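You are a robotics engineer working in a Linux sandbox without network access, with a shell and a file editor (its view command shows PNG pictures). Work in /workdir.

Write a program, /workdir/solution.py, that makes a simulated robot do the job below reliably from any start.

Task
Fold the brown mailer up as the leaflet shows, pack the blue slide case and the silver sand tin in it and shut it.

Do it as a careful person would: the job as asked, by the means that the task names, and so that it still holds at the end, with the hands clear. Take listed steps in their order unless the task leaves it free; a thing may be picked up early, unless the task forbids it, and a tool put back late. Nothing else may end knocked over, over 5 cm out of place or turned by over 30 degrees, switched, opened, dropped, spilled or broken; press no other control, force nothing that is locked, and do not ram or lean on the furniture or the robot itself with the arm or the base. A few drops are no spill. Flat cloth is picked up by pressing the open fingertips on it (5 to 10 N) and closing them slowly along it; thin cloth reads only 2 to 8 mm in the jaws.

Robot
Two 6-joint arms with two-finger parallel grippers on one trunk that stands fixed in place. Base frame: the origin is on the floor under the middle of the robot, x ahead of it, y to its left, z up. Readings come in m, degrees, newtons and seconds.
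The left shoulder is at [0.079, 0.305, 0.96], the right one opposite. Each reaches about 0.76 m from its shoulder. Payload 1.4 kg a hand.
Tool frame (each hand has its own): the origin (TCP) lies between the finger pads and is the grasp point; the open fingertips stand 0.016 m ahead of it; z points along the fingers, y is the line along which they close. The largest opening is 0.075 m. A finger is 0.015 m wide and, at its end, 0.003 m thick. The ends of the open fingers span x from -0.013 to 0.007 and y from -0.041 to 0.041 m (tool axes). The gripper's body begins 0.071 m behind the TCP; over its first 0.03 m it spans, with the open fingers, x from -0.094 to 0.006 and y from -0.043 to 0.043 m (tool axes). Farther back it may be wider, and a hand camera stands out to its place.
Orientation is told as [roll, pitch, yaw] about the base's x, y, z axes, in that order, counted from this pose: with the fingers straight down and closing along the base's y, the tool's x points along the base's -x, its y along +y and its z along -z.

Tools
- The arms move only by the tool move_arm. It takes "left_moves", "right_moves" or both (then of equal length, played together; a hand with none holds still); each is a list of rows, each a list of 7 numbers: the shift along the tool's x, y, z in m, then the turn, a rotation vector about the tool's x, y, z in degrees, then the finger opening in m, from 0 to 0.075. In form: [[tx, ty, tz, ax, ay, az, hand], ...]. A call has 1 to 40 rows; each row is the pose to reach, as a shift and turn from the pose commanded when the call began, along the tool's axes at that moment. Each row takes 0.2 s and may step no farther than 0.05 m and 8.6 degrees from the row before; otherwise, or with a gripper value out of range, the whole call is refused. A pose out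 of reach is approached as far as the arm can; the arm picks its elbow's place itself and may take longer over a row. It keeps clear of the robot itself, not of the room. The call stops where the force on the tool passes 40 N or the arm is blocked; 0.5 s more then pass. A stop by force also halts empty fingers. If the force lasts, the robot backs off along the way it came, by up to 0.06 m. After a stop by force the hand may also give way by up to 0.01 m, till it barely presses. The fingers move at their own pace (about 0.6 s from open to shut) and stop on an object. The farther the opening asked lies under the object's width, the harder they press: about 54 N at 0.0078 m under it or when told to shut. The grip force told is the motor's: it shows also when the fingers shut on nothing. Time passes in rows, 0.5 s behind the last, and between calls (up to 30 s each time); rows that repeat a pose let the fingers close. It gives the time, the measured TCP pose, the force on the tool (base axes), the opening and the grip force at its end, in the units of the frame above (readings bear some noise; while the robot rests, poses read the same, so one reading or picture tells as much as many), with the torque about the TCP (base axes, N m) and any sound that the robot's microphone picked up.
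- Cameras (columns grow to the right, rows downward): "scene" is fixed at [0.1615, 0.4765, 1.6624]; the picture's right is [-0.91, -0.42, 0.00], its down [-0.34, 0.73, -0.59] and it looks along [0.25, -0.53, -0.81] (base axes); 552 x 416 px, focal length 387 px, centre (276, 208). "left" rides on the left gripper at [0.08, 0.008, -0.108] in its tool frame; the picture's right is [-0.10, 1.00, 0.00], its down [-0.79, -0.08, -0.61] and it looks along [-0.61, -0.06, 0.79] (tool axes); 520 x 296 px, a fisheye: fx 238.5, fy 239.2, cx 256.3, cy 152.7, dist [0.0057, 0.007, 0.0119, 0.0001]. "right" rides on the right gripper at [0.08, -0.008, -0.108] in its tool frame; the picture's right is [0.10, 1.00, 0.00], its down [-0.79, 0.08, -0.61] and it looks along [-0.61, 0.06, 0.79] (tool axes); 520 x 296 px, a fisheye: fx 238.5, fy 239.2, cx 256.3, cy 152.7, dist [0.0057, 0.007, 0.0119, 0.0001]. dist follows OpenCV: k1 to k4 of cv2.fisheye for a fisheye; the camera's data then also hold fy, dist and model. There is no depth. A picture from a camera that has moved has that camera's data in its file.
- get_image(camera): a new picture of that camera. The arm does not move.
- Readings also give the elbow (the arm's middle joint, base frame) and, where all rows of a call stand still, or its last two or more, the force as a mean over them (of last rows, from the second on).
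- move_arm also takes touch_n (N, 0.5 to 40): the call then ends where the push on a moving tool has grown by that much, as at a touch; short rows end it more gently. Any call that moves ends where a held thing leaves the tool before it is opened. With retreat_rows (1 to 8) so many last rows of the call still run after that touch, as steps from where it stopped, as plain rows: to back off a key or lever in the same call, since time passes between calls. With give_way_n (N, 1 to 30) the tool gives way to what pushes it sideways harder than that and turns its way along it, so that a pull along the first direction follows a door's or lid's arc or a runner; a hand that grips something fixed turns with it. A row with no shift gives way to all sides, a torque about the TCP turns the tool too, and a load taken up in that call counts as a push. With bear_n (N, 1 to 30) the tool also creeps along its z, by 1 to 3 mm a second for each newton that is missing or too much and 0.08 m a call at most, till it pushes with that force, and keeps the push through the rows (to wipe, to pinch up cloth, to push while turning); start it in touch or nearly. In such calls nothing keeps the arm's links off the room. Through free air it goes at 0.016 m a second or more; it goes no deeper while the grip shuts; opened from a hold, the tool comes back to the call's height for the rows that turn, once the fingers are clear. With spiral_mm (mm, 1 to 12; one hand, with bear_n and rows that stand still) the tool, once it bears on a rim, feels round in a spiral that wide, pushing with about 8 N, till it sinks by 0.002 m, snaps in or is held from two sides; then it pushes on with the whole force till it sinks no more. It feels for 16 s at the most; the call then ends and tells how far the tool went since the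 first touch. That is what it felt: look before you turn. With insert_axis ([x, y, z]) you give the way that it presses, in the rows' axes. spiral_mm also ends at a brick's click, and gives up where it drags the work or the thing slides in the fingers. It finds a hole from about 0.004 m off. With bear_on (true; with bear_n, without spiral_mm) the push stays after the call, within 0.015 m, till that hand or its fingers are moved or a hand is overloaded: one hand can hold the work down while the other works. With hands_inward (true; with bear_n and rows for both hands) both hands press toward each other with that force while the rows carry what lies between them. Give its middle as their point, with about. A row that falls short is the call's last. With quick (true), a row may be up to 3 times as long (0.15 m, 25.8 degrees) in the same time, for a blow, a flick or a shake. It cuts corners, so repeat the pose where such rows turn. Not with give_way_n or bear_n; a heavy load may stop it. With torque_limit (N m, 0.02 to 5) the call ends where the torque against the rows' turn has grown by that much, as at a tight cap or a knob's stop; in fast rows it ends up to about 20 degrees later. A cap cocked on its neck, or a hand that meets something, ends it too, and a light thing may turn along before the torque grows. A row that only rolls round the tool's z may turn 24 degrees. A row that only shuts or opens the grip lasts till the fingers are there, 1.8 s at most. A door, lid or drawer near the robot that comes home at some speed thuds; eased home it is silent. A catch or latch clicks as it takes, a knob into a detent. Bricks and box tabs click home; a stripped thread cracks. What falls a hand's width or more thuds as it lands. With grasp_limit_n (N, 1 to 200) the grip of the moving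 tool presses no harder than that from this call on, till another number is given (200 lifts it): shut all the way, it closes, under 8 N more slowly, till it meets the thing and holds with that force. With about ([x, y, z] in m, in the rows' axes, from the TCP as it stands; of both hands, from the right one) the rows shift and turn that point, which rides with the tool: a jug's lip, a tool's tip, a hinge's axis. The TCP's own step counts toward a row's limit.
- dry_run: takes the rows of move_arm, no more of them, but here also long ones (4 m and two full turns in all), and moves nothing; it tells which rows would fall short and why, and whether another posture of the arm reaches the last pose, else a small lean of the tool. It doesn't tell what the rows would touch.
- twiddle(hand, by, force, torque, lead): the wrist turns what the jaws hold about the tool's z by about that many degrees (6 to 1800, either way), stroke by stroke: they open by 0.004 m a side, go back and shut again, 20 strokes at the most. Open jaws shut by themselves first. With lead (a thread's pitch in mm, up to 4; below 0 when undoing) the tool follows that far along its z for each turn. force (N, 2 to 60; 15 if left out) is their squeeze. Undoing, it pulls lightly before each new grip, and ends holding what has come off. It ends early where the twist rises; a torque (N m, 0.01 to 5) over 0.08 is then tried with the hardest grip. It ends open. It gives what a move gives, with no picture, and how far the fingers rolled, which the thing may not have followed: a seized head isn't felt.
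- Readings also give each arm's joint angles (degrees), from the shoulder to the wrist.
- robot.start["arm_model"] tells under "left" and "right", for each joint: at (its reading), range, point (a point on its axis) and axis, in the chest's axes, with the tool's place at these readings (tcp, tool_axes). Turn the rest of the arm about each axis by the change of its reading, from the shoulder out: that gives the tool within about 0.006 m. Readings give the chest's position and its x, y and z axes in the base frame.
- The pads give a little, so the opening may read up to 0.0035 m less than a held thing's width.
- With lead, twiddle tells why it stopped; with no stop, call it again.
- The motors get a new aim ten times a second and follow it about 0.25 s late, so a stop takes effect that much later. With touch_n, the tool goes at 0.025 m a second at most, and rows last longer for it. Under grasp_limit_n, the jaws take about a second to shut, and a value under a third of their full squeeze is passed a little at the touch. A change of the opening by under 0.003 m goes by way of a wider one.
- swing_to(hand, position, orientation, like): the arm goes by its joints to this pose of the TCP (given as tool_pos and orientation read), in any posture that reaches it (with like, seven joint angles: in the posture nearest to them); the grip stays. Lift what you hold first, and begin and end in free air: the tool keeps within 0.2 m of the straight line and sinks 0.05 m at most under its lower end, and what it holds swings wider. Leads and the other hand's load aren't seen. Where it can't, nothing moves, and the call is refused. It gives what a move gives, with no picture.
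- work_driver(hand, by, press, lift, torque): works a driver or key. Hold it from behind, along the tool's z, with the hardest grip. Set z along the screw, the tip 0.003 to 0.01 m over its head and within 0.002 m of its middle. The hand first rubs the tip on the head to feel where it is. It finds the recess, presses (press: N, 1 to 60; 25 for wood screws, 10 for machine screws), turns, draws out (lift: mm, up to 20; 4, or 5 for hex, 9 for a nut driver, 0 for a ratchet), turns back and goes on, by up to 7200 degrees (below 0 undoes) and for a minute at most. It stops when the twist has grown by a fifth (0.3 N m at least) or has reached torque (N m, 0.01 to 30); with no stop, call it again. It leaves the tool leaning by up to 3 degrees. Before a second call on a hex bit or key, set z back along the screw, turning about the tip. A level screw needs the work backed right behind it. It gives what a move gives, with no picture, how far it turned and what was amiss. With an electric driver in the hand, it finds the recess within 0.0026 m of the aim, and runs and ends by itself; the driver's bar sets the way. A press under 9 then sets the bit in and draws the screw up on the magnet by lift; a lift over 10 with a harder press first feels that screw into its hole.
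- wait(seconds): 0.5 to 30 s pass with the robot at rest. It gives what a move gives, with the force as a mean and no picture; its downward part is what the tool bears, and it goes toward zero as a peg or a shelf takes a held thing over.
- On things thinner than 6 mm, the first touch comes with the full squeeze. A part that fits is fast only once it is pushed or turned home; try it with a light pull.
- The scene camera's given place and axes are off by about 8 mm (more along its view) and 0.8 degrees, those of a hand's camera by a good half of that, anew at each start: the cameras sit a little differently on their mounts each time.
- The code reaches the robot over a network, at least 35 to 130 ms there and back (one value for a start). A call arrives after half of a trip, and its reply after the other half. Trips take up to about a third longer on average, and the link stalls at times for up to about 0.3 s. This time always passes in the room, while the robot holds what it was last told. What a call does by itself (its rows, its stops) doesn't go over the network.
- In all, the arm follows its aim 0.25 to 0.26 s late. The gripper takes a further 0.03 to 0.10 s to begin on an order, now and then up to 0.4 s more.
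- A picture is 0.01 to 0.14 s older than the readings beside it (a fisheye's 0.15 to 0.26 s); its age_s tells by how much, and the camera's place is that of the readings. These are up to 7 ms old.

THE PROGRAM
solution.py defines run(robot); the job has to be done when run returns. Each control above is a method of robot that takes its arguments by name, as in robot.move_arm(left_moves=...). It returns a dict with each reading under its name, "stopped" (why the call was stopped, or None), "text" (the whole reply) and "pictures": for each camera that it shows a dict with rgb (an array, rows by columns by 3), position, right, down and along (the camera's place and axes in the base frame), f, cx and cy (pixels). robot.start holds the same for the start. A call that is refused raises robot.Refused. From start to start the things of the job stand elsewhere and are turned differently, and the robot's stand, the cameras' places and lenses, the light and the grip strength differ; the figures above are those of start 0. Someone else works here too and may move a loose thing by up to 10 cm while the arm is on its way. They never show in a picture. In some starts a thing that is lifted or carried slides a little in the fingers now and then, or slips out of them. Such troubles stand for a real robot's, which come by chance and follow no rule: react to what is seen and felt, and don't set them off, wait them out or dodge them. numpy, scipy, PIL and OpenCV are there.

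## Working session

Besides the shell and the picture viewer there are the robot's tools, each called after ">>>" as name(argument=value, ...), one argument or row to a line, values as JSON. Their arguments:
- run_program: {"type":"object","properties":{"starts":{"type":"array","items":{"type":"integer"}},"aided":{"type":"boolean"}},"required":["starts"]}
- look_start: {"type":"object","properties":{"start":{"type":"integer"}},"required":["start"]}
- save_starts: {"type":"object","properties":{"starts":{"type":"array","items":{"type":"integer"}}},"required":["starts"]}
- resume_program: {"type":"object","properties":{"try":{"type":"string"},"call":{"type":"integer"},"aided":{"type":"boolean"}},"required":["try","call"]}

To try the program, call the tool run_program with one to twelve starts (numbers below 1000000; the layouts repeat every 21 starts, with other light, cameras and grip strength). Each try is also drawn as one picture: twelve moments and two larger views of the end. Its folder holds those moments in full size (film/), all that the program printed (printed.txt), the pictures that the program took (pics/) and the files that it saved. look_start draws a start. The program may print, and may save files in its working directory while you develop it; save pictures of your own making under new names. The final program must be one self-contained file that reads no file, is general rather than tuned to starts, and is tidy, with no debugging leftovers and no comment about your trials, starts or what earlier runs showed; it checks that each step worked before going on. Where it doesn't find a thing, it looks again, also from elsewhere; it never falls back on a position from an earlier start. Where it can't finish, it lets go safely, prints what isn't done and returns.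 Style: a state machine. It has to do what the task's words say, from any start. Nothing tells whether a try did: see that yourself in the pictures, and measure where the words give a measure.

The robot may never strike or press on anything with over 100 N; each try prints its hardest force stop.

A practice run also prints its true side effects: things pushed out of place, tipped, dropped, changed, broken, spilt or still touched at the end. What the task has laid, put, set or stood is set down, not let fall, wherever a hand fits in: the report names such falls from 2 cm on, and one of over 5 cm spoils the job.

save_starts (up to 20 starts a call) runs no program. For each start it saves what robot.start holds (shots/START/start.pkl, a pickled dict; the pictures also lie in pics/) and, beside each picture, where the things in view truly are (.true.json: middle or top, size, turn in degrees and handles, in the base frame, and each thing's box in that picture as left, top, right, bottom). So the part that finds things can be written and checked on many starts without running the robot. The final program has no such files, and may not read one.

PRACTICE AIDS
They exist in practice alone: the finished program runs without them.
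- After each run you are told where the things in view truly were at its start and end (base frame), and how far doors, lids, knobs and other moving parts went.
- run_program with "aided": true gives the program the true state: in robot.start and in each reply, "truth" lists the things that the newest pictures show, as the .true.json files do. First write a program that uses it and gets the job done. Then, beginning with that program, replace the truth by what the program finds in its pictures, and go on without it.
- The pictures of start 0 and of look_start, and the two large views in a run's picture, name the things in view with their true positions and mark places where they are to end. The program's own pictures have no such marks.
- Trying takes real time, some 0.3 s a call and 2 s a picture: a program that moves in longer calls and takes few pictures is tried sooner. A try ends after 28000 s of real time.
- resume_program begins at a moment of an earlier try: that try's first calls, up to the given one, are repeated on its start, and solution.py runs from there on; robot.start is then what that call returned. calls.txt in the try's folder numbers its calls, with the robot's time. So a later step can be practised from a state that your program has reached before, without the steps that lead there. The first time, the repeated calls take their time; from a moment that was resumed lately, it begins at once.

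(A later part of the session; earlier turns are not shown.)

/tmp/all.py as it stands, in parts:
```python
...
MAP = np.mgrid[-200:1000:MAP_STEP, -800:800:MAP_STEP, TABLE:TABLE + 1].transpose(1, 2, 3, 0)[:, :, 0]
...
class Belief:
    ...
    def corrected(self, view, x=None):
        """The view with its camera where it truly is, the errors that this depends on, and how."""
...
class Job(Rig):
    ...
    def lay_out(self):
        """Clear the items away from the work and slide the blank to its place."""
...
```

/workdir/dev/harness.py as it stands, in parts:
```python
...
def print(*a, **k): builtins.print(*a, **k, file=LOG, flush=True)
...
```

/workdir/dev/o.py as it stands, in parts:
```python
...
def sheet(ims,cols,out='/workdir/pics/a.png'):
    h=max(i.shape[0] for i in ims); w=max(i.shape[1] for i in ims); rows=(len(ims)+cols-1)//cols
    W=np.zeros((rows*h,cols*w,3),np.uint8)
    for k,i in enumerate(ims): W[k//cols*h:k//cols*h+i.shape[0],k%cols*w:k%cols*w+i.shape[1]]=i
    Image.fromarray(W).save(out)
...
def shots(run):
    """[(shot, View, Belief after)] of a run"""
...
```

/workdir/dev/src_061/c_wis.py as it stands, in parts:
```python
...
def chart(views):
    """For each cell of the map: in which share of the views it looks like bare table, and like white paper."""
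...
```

View /workdir/pics/a.png

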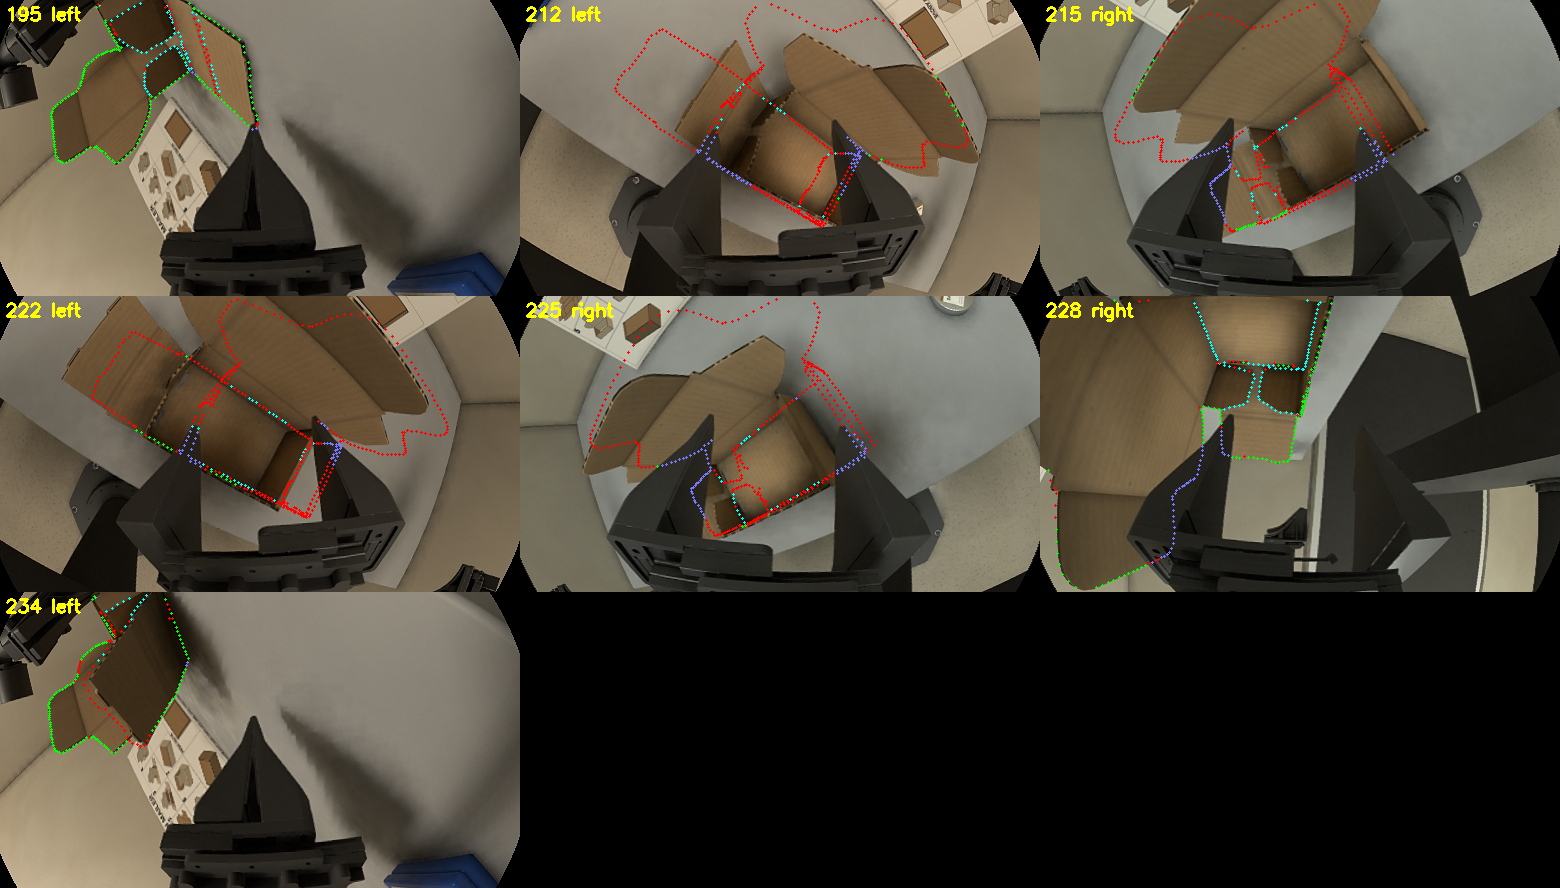

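```bash
cd /workdir; grep -c "left the tool" runs/061_start*/log.txt | tr '\n' ' '; echo; grep -h -B2 -A6 "left the tool" runs/061_start{3,6,10,13,14}/log.txt | cut -c1-190 | head -50; grep -l "left the tool" runs/059_start*/log.txt | tr '\n' ' '; head -c 600 runs/061_start11/calls.txt; grep -n -E "^ *(200|201|202|203|204|205|206|207|208|209|210)\b" runs/061_start11/calls.txt | cut -c1-200
```

```text
runs/061_start10/log.txt:0 runs/061_start11/log.txt:1 runs/061_start13/log.txt:0 runs/061_start14/log.txt:0 runs/061_start15/log.txt:0 runs/061_start17/log.txt:0 runs/061_start2/log.txt:0 runs/061_start3/log.txt:0 runs/061_start4/log.txt:0 runs/061_start5/log.txt:0 runs/061_start6/log.txt:0 runs/061_start8/log.txt:0 
1 0.8 s move_arm
2 1.6 s move_arm
3 3.3 s move_arm
4 4.1 s swing_to
5 5.6 s move_arm
6 6.4 s swing_to
7 6.6 s get_image
8 14.2 s move_arm
9 14.4 s get_image
10 17.6 s move_arm
11 17.8 s get_image
12 26.1 s move_arm
13 26.2 s get_image
14 29.8 s move_arm
15 29.9 s get_image
16 33.7 s move_arm
17 33.9 s get_image
18 40.2 s move_arm
19 47.6 s move_arm
20 47.7 s get_image
21 51.0 s move_arm
22 51.1 s get_image
23 60.0 s move_arm
24 60.1 s get_image
25 64.1 s move_arm
26 64.2 s get_image
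27 68.0 s move_arm
28 68.2 s get_image
29 74.5 s move_arm
30 82.8 s move_arm
31 82.9 s get_image
32 84.4 s move_200:200 453.1 s move_arm
201:201 457.6 s move_arm
202:202 459.6 s move_arm
203:203 461.5 s move_arm
204:204 462.9 s move_arm
205:205 464.8 s move_arm
206:206 468.0 s move_arm
207:207 468.9 s swing_to
208:208 473.1 s move_arm
209:209 474.2 s move_arm
210:210 475.2 s move_arm
```

```bash
cd /workdir; grep -H -E " (nipped|drawn) " runs/*/log.txt | cut -c1-150 | head -20; grep -n "^SIZE\|^TIN\|^CASE" src/*.py; python3 - <<'EOF'
import json
for t in json.load(open('/workdir/shots/8/pics/000_scene.true.json'))['things']:
    if 'tin' in t['name'] or 'case' in t['name']: print(t)
EOF
```

```text
runs/059_start8/log.txt:32 nipped L[-201.8  255.1   21.6] F[ 0.   0.2 -5.7] w0.0 | box err -2 3 -0.1 
runs/059_start8/log.txt:33 drawn L[-219.1  138.6   19.5] F[-0.7 -6.5 -0.5] w0.0 | box err -2 3 -0.1 
runs/059_start8/log.txt:55 nipped R[171.3 247.3  10.3] F[ 0.  -0.1 -0.2] w51.7 | box err -2 3 -0.1 
runs/059_start8/log.txt:56 drawn R[224.7 139.    9.1] F[ 0.3 -1.5  1.2] w51.6 | box err -2 3 -0.1 
runs/061_start8/log.txt:34 nipped L[-200.1  254.    21.5] F[ 0.   0.2 -5.7] w0.1 | box err -2 4 -0.2 
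runs/061_start8/log.txt:35 drawn L[-217.7  137.3   20.1] F[-0.7 -5.7 -2. ] w0.1 | box err -2 4 -0.2 
runs/061_start8/log.txt:57 nipped R[171.7 249.2  11.2] F[-0.1  0.5 -0.7] w0.0 | box err -2 3 -0.1 
runs/061_start8/log.txt:58 drawn R[225.2 139.2   6.9] F[ 0.5 -2.2  2.4] w0.0 | box err -2 3 -0.1 
src/c_wis.py:2:CASE, TIN = 'blue slide case', 'silver sand tin'
src/c_wis.py:3:SIZE = {CASE: np.array([81.0, 37.0, 19.0]), TIN: np.array([54.0, 54.0, 18.0])}
{'name': 'blue slide case', 'centre': [0.689, 0.284, 0.749], 'size': [0.081, 0.037, 0.019], 'yaw': 109.0, 'tilt': 0, 'foot_top_z': [0.74, 0.759], 'box': [301, 124, 336, 154]}
{'name': 'silver sand tin', 'centre': [0.735, -0.081, 0.749], 'size': [0.054, 0.054, 0.018], 'yaw': 153.0, 'tilt': 0, 'foot_top_z': [0.74, 0.758], 'box': [417, 233, 442, 256]}
```

```bash
cd /workdir; python3 - <<'EOF'
import pickle,glob,numpy as np
np.set_printoptions(precision=0,suppress=True,linewidth=170)
L=pickle.load(open('dev/layouts.pkl','rb'))
for k in (2,3,4,5,6,8,10,11,13,14,15,17):
    f=sorted(glob.glob('runs/061_start%d/ck_*lay_out.pkl'%k))
    if not f: continue
    d=pickle.load(open(f[0],'rb'))[0]; print(k,d['table'].ravel(),L[k]['table'].ravel(),round(d['foot']),round(L[k]['leaflet'][:,0].min()),d['path'][-1])
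EOF
cat src/c_wis.py | sed -n '/def table_and_leaflet/,$p'
```

```text
2 [ 196. -800.  892.  604.] [ 188. -792.  816.  628.] 696 656 [440.  50. 180.]
3 [ 188. -800.  836.  580.] [ 132. -800.  840.  676.] 636 636 [384.  50. 180.]
4 [ 296. -776.  988.  640.] [ 288. -752.  976.  660.] 780 764 [440. -50. 360.]
5 [ 248. -800.  944.  496.] [ 256. -800.  944.  564.] 720 696 [440. -50. 360.]
6 [ 232. -724.  924.  688.] [ 240. -728.  932.  700.] 712 712 [440.  50. 180.]
8 [ 344. -508.  996.  796.] [ 340. -640.  976.  772.] 840 764 [440. -50. 360.]
10 [ 236. -776.  936.  648.] [ 232. -788.  868.  588.] 708 684 [440. -50. 360.]
11 [ 288. -732.  980.  692.] [ 288. -736.  988.  680.] 784 724 [440. -50.  -0.]
13 [ 240. -772.  932.  644.] [ 248. -760.  784.  628.] 696 672 [440. -50. 360.]
14 [ 288. -668.  980.  704.] [ 300. -728.  992.  688.] 772 768 [440. -50. 360.]
15 [ 348. -720.  996.  692.] [ 340. -656.  996.  676.] 784 760 [440.  50. 180.]
17 [ 204. -776.  900.  384.] [ 188. -784.  820.  592.] 668 564 [416. -50. 360.]
def table_and_leaflet(views):
    """The table's lower and upper corner (x, y), and points on the face of the leaflet, which leans back."""
    bare, white = chart(views)
    table = ndimage.binary_opening(bare > 0.45, iterations=3)
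    paper = MAP[largest(ndimage.binary_opening(ndimage.binary_closing(white > 0.4, iterations=3), iterations=2))]
    rows = np.flatnonzero(largest(table.sum(1) > 0.3 * table.sum(1).max()))
    columns = np.flatnonzero(table[rows].sum(0) > 0.3 * len(rows))
    if min(len(rows), len(columns)) < 50:
        raise Trouble('the table is not in sight')
    bounds = np.array([MAP[rows[0], columns[0], :2], MAP[rows[-1], columns[-1], :2]])
    if len(paper) < 500:
        return bounds, np.array([[bounds[1, 0], 0, TABLE]])
    foot = np.array([paper[paper[:, 1] == y][0] for y in np.unique(paper[:, 1])[::3]])
    foot = foot[foot[:, 0] < foot[:, 0].min() + 90]
    return bounds, np.vstack([foot + [0.2 * z, 0, z] for z in range(0, 300, 25)])
```

```bash
cd /workdir; sed -n '1,/^def table_and_leaflet/p' src/c_wis.py; cat > /tmp/t.py <<'EOF'
exec(open('/workdir/dev/o.py').read())
ims=[]
for k in (17,5,8):
    S=shots('061_start%d'%k); b=S[10][2]; views=[b.corrected(v)[0] for s,v,_ in S[:11]]
    bare,white=chart(views); ims+= [cv2.resize(views[0].rgb,(400,300)), cv2.resize(np.dstack([np.clip(bare,0,1)*255,np.clip(bare,0,1)*255,np.clip(white,0,1)*255]).astype(np.uint8)[::-1,::-1],(400,300))]
sheet(ims,2); print(MAP[0,0],MAP[-1,-1])
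EOF
python3 /tmp/t.py
```

```text
# ---------------------------------------------------------------- the things to pack and the table
CASE, TIN = 'blue slide case', 'silver sand tin'
SIZE = {CASE: np.array([81.0, 37.0, 19.0]), TIN: np.array([54.0, 54.0, 18.0])}
CELL = 2.0


def slope(image):
    """An image's gradient as complex numbers."""
    image = cv2.GaussianBlur(image.astype(np.float32), (0, 0), 0.8)
    return cv2.Sobel(image, -1, 0, 1) / 8 + 1j * cv2.Sobel(image, -1, 1, 0) / 8


def unsigned(field):
    return field * field / (np.abs(field) + 1e-9)


def drawn(inside, yaw):
    """The gradient of a shape that is given by a test on its own coordinates."""
    x, y = np.mgrid[-50:50.1:CELL / 4, -50:50.1:CELL / 4]
    c, s = unit(yaw)[:2]
    return slope(cv2.blur(inside(c * x + s * y, c * y - s * x).astype(np.float32), (4, 4))[::4, ::4])


def block(length, width, off=0.0):
    return lambda x, y: (np.abs(x) < length / 2) & (np.abs(y - off) < width / 2)


def agreement(field, pattern):
    field, pattern = (np.dstack([a.real, a.imag]).astype(np.float32) for a in (field, pattern / np.abs(pattern).sum()))
    return cv2.matchTemplate(field, pattern, cv2.TM_CCORR)


def find_item(view, name, middle, half, floor=TABLE):
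    """The best match of an item's top within `half` (x, y) of a place: its score (to 1), and its x, y and yaw."""
    x, y = (np.arange(-h - 50, h + 50.1, CELL) + m for m, h in zip(middle, half))
    P = np.stack([*np.meshgrid(x, y, indexing='ij'), np.full((len(x), len(y)), floor + SIZE[name][2])], -1)
    uv = view.project(P)
    brown, light = view.sample(view.brown, uv), view.sample(view.light, uv)
    blue = np.clip((-brown - 0.06) / 0.16, 0, 1)
    seen = ((view.sample(view.dark, uv, 1.0) < 0.1) & ((P - view.p) @ view.R[:, 2] > 20)) | (blue > 0.5)
    seen = cv2.erode(seen.astype(np.uint8), np.ones((3, 3), np.uint8))

    def field(image, faint):
        gradient = slope(image)
        return seen * gradient / (np.abs(gradient) + faint)

    if name == CASE:
        edges = field(blue, 0.05)
        scores = {yaw: agreement(edges, drawn(block(81, 37), yaw) - drawn(block(66, 29), yaw)) for yaw in range(0, 180, 3)}
    else:
        seen &= cv2.dilate(blue, np.ones((13, 13), np.uint8)) < 0.5
        edges, stripe = field(light, 0.02), field(brown, 0.015)
        rim = agreement(unsigned(edges), unsigned(drawn(lambda x, y: np.hypot(x, y) < 26.5, 0)))
        scores = {}
        for yaw in range(0, 360, 12):
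            label, band = agreement(edges, drawn(block(37, 28, -2), yaw)), drawn(block(37, 4, 14), yaw)
            scores[yaw] = 0.38 * rim + 0.22 * agreement(stripe, band) + 0.15 * label + 0.25 * np.maximum(label, agreement(-edges, band))
    yaw = max(scores, key=lambda yaw: scores[yaw].max())
    i, j = np.unravel_index(scores[yaw].argmax(), scores[yaw].shape)
    return float(scores[yaw][i, j]), np.array([x[i] + 50, y[j] + 50, yaw])


def chart(views):
    """For each cell of the map: in which share of the views it looks like bare table, and like white paper."""
    bare, white, seen = np.zeros((3, *MAP.shape[:2]))
    for view in views:
        uv, sight = view.project(MAP), MAP - view.p
        visible = view.inside(uv) & (sight @ view.R[:, 2] > 50) & (sight[..., 2] < -0.3 * np.linalg.norm(sight, axis=2))
        visible &= view.sample(view.dark, uv) < 0.1
        brown, light = view.sample(view.brown, uv), view.sample(view.light, uv)
        grey = visible & (np.abs(brown) < 0.025)
        if grey.sum() > 500:
            light = light - np.median(light[grey])
            bare += grey & (np.abs(light) < 0.3)
            white += visible & (light > 0.15) & (brown > 0.015) & (brown < 0.09)
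            seen += visible
    return bare / (seen + 0.3), white / (seen + 0.3)


def largest(mask):
    labels, count = ndimage.label(mask)
    return labels == 1 + np.bincount(labels.ravel(), minlength=count + 2)[1:].argmax()


def table_and_leaflet(views):
[-200. -800.  740.] [996. 796. 740.]
```

View /workdir/pics/a.png

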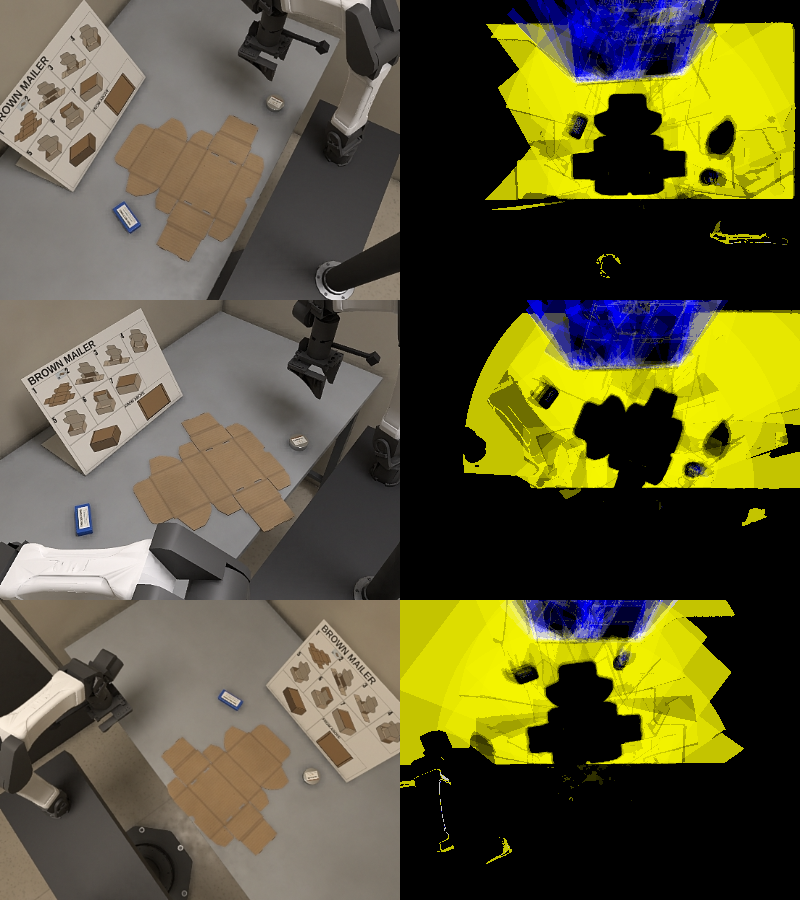

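```bash
cd /workdir; wc -l src/*.py; cat mk final; cat src/e_rig.py
```

```text
   115 src/a_head.py
    58 src/b_model.py
   279 src/c_vis.py
   101 src/c_wis.py
   144 src/d_belief.py
   256 src/e_rig.py
   366 src/f_job.py
   153 src/g_walls.py
   197 src/h_ears.py
   178 src/i_lid.py
    86 src/j_plan.py
  1933 total
#!/usr/bin/env python3
"""mk 'step step ...' [checkpoint-file] [extra.py]"""
import sys, glob, base64, zlib, pickle
src = ''.join(open(f).read() for f in sorted(glob.glob('/workdir/src/[a-y]_*.py')))
src += open('/workdir/dev/harness.py').read()
ck = ''
for a in sys.argv[2:]:
    if a.endswith('.py'): src += open(a).read()
    else:
        run, name = a.split('/'); f = glob.glob('/workdir/runs/%s*/ck_%s.pkl' % (run, name))[0]
        ck = base64.b64encode(zlib.compress(open(f, 'rb').read())).decode(); print(f, 'call', pickle.load(open(f, 'rb'))[2])
steps = ', '.join(s[1:] if s[0] == '@' else repr(s) for s in sys.argv[1].split())
open('/workdir/solution.py', 'w').write(src + '\nCHECKPOINT = %r\ndef run(robot):\n    dev_run(robot, [%s])\n' % (ck, steps))
compile(open('/workdir/solution.py').read(), 's', 'exec')
#!/usr/bin/env python3
"""builds the final solution.py (no dev lines)"""
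import glob, re, sys
src = ''.join(open(f).read() for f in sorted(glob.glob('/workdir/src/[a-y]_*.py')))
src = ''.join(l for l in src.splitlines(True) if not re.match(r'\s*self\.(say|save)\(', l))
src = src.rstrip('\n') + '\n\n\ndef run(robot):\n    Job(robot).work()\n'
src = re.sub(r'\n{3,}(    (def|#) )', r'\n\n\1', src)
src = re.sub(r'\n{4,}', '\n\n\n', src)
compile(src, 's', 'exec')
open(sys.argv[1] if len(sys.argv) > 1 else '/workdir/solution.py', 'w').write(src)
# ---------------------------------------------------------------- moving and looking
def hull(opening):
    """Boxes (lower and upper corner, tool axes) that enclose a hand."""
    boxes = [[(-94, -43, -101), (6, 43, -71)], [(-80, -36, -200), (-8, 36, -101)], [(0, -22, -130), (96, 22, -96)]]
    for back, thick, low, high in ((-13, 4, 6, 16), (-23, 7, -10, 6), (-35, 13, -27, -10), (-55, 18, -50, -27), (-77, 23, -71, -50)):
        boxes += [[(back, opening / 2, low), (7, opening / 2 + thick, high)], [(back, -opening / 2 - thick, low), (7, -opening / 2, high)]]
    return np.array(boxes, float)


def hull_points(opening, count=2):
    grid = np.mgrid[0:1:count * 1j, 0:1:count * 1j, 0:1:count * 1j].reshape(3, -1).T
    return np.vstack([low + grid * (high - low) for low, high in hull(opening)])


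def off_trunk(hand, q, opening):
    """How far a hand stays from the slab that the arms stand on."""
    p, R, _ = forward(hand, q)
    corners = hull_points(opening) @ R.T + p
    return (np.abs(corners) - [164, 440, 895]).max(1).min()


def panel_points(name):
    outline = PANELS[name][3]
    grid = np.mgrid[outline[:, 0].min():outline[:, 0].max():14, outline[:, 1].min():outline[:, 1].max():14].reshape(2, -1).T
    rim = [np.linspace(a, b, int(np.linalg.norm(b - a) / 14) + 1, endpoint=False) for a, b in zip(outline, np.roll(outline, -1, 0))]
    return np.vstack([grid[covers(name, grid)], *rim]) @ np.eye(2, 3) + UP * CARD / 2


LIMB = 38.0
PANEL_POINTS = [panel_points(name) for name in NAMES]
RAISES = np.array([[0, 0, 0, 0, 0, 0], [0, -8, 0, 8, 0, 0], [0, -18, 2, 14, 0, 0], [0, -25, 22, 0, 0, 0], [0, -35, 5, 10, 0, 0],
                   [0, 0, -25, 22, 0, 0], [0, -12, -30, 38, 0, 0]], float)


class Rig:
    """The robot's arms and cameras, worked in the mailer's frame through what is known of their errors."""

    def __init__(self, robot):
        self.robot, self.reading, self.belief = robot, robot.start, Belief()
        self.command = {hand: (*self.read_pose(hand), min(self.opening(hand), OPEN)) for hand in HANDS}
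        self.tones, self.mounts, self.others, self.holds = {}, {hand: [] for hand in HANDS}, {}, {}
        self.mailer, self.view, self.clicks, self.adrift = self.belief.mailer(), None, 0, set(HANDS)

    def read_pose(self, hand):
        turn = Rot.from_euler('xyz', self.reading[hand + '_orientation'], degrees=True).as_matrix()
        return np.array(self.reading[hand + '_tool_pos']) * 1000, turn @ DOWNWARD

    def opening(self, hand):
        return self.reading[hand + '_grip_width'] * 1000

    def joints(self, hand):
        return inverse(hand, *self.read_pose(hand))[0]

    def pose(self, hand, at=TIP):
        """Where a point of the tool is, and the tool's axes, in the mailer's frame."""
        p, R, _ = self.belief.true_pose(hand, self.joints(hand))
        return (p + R @ at - self.mailer.origin) @ self.mailer.axes, self.mailer.axes.T @ R

    def force(self, hand, at=TIP):
        """The force that a point of the tool exerts (mailer's frame), from how far the soft joints lag."""
        q, trust = self.joints(hand), np.array([1, 1, 1, 8, 8, 8.0])
        torque = STIFFNESS * np.radians(inverse(hand, *self.command[hand][:2])[0] - q)
        return np.linalg.lstsq(leverage(hand, q, at) * trust[:, None], torque * trust, rcond=None)[0] @ self.mailer.axes

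    def posture(self, hand, place, R, at=TIP):
        axes = self.mailer.axes
        return self.belief.joints_for(hand, self.mailer.origin + axes @ (place - R @ at), axes @ R)

    def way(self, hand, place, R, force=(0, 0, 0), grip=None, at=TIP):
        """The command that puts a point of the tool at a place of the mailer's frame, exerting a force there."""
        q, margin = self.posture(hand, place, R, at)
        if margin < 0:
            raise Trouble(f'the {hand} arm does not reach {np.round(place)}')
        q = q + np.degrees(leverage(hand, q, at) @ self.mailer.axes @ force / STIFFNESS)
        return *forward(hand, np.clip(q, *RANGES.T))[:2], grip

    def rows(self, hand, ways, step, turn):
        rows, (p0, R0, grip) = [], self.command[hand]
        for p, R, opening in ways:
            swing, grip = turn_of(R0.T @ R), grip if opening is None else opening
            count = int(max(np.linalg.norm(p - p0) / step, np.linalg.norm(swing) / turn)) + 1
            rows += [(p0 + (p - p0) * i / count, R0 @ turn_by(swing * i / count), grip) for i in range(1, count + 1)]
            p0, R0 = p, R
        return rows

    def move(self, ways, step=45.0, turn=8.0, hold=0, loose=False, patience=4, **options):
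        """Play each hand's list of commands; raises Trouble where the robot stops. With `loose`, card may leave the fingers."""
        rows = {hand: self.rows(hand, ways[hand], step, turn) for hand in ways}
        count = max(map(len, rows.values())) + hold
        rows = {hand: mine + mine[-1:] * (count - len(mine)) for hand, mine in rows.items()}
        for first in range(0, count, 40):
            moves = {}
            for hand, mine in rows.items():
                p0, R0, _ = self.command[hand]
                moves[hand + '_moves'] = [np.r_[(p - p0) @ R0 / 1000, turn_of(R0.T @ R), grip / 1000].tolist()
                                          for p, R, grip in mine[first:first + 40]]
                self.command[hand] = mine[first:first + 40][-1]
            self.reading = self.robot.move_arm(**moves, **options)
            self.clicks += str(self.reading.get('heard')).count('click')
            short = re.search(r'out of reach.*short by ([\d.]+) m.*', self.reading['text'])
            why = self.reading['stopped'] or short and short[0]
            if why:
                for hand in rows:
                    self.command[hand] = (*self.read_pose(hand), self.command[hand][2])
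                    self.adrift.add(hand)
                row = re.search(r'row (\d+)', why)
                harmless = loose and 'left the tool' in why if self.reading['stopped'] else len(rows) == 1 and float(short[1]) < 0.012
                if not (harmless and row and patience):
                    raise Trouble(f'the robot stopped: {why}')
                left = {hand: mine[min(first + int(row[1]), count - 1):] for hand, mine in rows.items()}
                return self.move(left, step, turn, 0, loose, patience - 1, **options)

    def go(self, hand, *ways, **options):
        self.move({hand: ways}, **options)

    def settle(self, hand, place, R, force=(0, 0, 0), at=TIP, **options):
        """Go to a place and make up for the arm's lag; returns the shift that this took."""
        shift = np.zeros(3)
        for _ in range(4):
            self.go(hand, self.way(hand, place + shift, R, force, at=at), **options)
            miss = place - self.pose(hand, at)[0]
            if np.linalg.norm(miss) < 1.3:
                break
            shift = shift + np.clip(miss, -5, 5)
        return shift

    def grip(self, hand, opening, **options):
        self.go(hand, (*self.command[hand][:2], opening), **options)

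    def wait(self, seconds):
        self.reading = self.robot.wait(seconds=seconds)

    def limbs(self, hand, q):
        """The middles of balls that enclose the forearm and the wrist with its motor."""
        _, elbow, cuff, wrist, back = skeleton(q)
        balls = np.vstack([np.linspace(elbow, cuff, 7)[2:], (cuff + wrist) / 2, wrist, wrist - 35 * back, wrist - 66 * back]) @ MIRROR[hand]
        (read_p, read_R, _), (p, R, _) = forward(hand, q), self.belief.true_pose(hand, q)
        return (balls - read_p) @ read_R @ R.T + p

    def obstacles(self, hand, but=None):
        other = OTHER[hand]
        p, R, _ = self.belief.true_pose(other, self.joints(other))
        card = [points @ Rn.T + t for points, Rn, t in zip(PANEL_POINTS, *self.mailer.panels())]
        skin = (self.limbs(other, self.joints(other))[:, None] + LIMB * np.vstack([np.eye(3), -np.eye(3)])).reshape(-1, 3)
        return np.vstack([*card, hull_points(self.opening(other), 3) @ R.T + p, skin, *[points for name, points in self.others.items() if name != but]])

    def clearance(self, hand, q, opening, obstacles, floor=TABLE):
        p, R, _ = self.belief.true_pose(hand, q)
        boxes, corners, near = hull(opening), hull_points(opening) @ R.T + p, (obstacles - p) @ R
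        near = near[np.abs(near - [0, 0, -90]).max(1) < 160][:, None]
        gaps = np.linalg.norm(np.maximum(np.maximum(boxes[:, 0] - near, near - boxes[:, 1]), 0), axis=2)
        balls = self.limbs(hand, q)
        arm = min(cdist(balls, obstacles).min(), balls[:, 2].min() - TABLE) - LIMB
        return min(gaps.min(initial=60), corners[:, 2].min() - floor, off_trunk(hand, q, opening), arm)

    def route(self, hand, goal, opening, room=25.0):
        """Postures from the present one to the goal: straight in the joints where that is clear, else over the top."""
        start, obstacles = inverse(hand, *self.command[hand][:2])[0], self.obstacles(hand)
        ends = [self.clearance(hand, q, opening, obstacles) for q in (start, goal)]
        best = (-np.inf, None)
        for i, j in sorted(np.ndindex(len(RAISES), len(RAISES)), key=sum):
            stops = np.clip([start, start + RAISES[i], goal + RAISES[j], goal], *RANGES.T)
            path = np.vstack([np.linspace(a, b, int(np.abs(b - a).max() / 5) + 2)[1:] for a, b in zip(stops, stops[1:]) if (a != b).any()] or [goal])
            places = np.array([forward(hand, q)[0] for q in (start, *path)])
            gone = np.cumsum(np.linalg.norm(np.diff(places, axis=0), axis=1))
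            needed = np.minimum(room, np.minimum(ends[0] + 0.15 * gone, ends[1] + 0.15 * (gone[-1] - gone)))
            spare = np.inf
            for q, need in zip(path, needed):
                spare = min(spare, self.clearance(hand, q, opening, obstacles) - need)
                if spare < best[0]:
                    break
            best = max(best, (spare, path), key=lambda option: option[0])
            if spare > -3:
                break
        if best[0] < 5 - room:
            raise Trouble(f'the {hand} hand finds no free way')
        return best[1]

    def fly(self, hand, way):
        """Go through free air to a command."""
        grip = self.command[hand][2] if way[2] is None else way[2]
        path = self.route(hand, inverse(hand, *way[:2])[0], grip)
        self.go(hand, *[(*forward(hand, q)[:2], grip) for q in path], hold=1)

    def rest(self, hand, azimuth=0):
        """Take a hand out of the way. Rows are relative, so after a stop the command is also set anew in absolute terms."""
        place, R = np.array([300.0, 420.0 * SIDE[hand], 930.0]), aim(azimuth, 0, 180)
        self.fly(hand, (place, R, OPEN))
        if hand in self.adrift:
            angles = Rot.from_matrix(R @ DOWNWARD).as_euler('xyz', degrees=True)
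            with contextlib.suppress(self.robot.Refused):
                self.reading = self.robot.swing_to(hand=hand, position=(place / 1000).tolist(), orientation=angles.tolist(),
                                                   like=self.reading[hand + '_joint angles'])
                self.adrift.remove(hand)

    def picture(self, camera):
        view = View(self.robot.get_image(camera=camera)['pictures'][camera], self.tones.get(camera), self.mailer if camera in HANDS else None)
        self.tones[camera] = view.tone
        if camera in HANDS:
            view.pivot, axes = self.read_pose(camera)
            view.hand, view.joints = camera, self.joints(camera)
            if self.opening(camera) > OPEN - 1 and len(self.mounts[camera]) < 5:
                self.mounts[camera] += [e for e in [mount_error(view, view.pivot, axes)] if e is not None]
            view.p = view.p + axes @ np.median(self.mounts[camera] or [np.zeros(3)], axis=0)
        return view

    def look(self, camera, search=False):
        """Take a picture and learn from it; with `search`, or where the mailer isn't as expected, seek it all over the table."""
        view = self.picture(camera)
        share = 0.0 if search else self.belief.observe(view)
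        if share <= 0.45:
            trial = copy.deepcopy(self.belief)
            found, match = search_mailer(trial.corrected(view)[0], trial.mailer(), np.arange(-40, 41, 4))
            if np.linalg.norm(found.origin - trial.mailer().origin) > 45 or not search:
                trial.loosen(PLACE, [30, 30, 15])
            share = trial.observe(view, trial.drawn_to(view, found))
            if share > 0.6:
                self.belief = trial
        self.mailer, self.view = self.belief.mailer(), view
        return share

    def see(self, hand):
        """Look before going on; raises Trouble where no camera finds the mailer about where it should be."""
        before = self.belief.mean[PLACE].copy()
        if not any(self.look(camera) > 0.45 for camera in (hand, OTHER[hand], 'scene')):
            raise Trouble('the mailer is not in sight')
        if (np.abs(self.belief.mean[PLACE] - before) > [22, 22, 11]).any():
            raise Trouble('the mailer is not where it was')

    def recognise(self, views, guesses):
        """Adopt, of several guesses at some creases' angles, the one that fits the views best; returns its share of edges found."""
        trials = []
        for guess in guesses:
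            trial = copy.deepcopy(self.belief)
            for name, angle in guess.items():
                trial.assume(CREASE[name], angle, 8)
            trials.append((max([trial.observe(view) for view in views]), trial))
        share, trial = max(trials, key=lambda option: option[1].score)
        if share > 0.45:
            self.belief, self.mailer = trial, trial.mailer()
        return share

    def require(self, **limits):
        """Raise Trouble unless each of these creases is seen bent by at least so much."""
        for name, least in limits.items():
            if self.mailer.angles[name] < least:
                raise Trouble(f'the crease "{name}" stands at only {self.mailer.angles[name]:.0f} degrees')

    def unsure(self, place=0.0, turn=0.0, **creases):
        """Note that the mailer may have slid and turned by so much, and give creases a new (angle, doubt)."""
        self.belief.loosen(PLACE, [place, place, turn])
        for name, (angle, doubt) in creases.items():
            self.belief.assume(CREASE[name], angle, doubt)
        self.mailer = self.belief.mailer()
```

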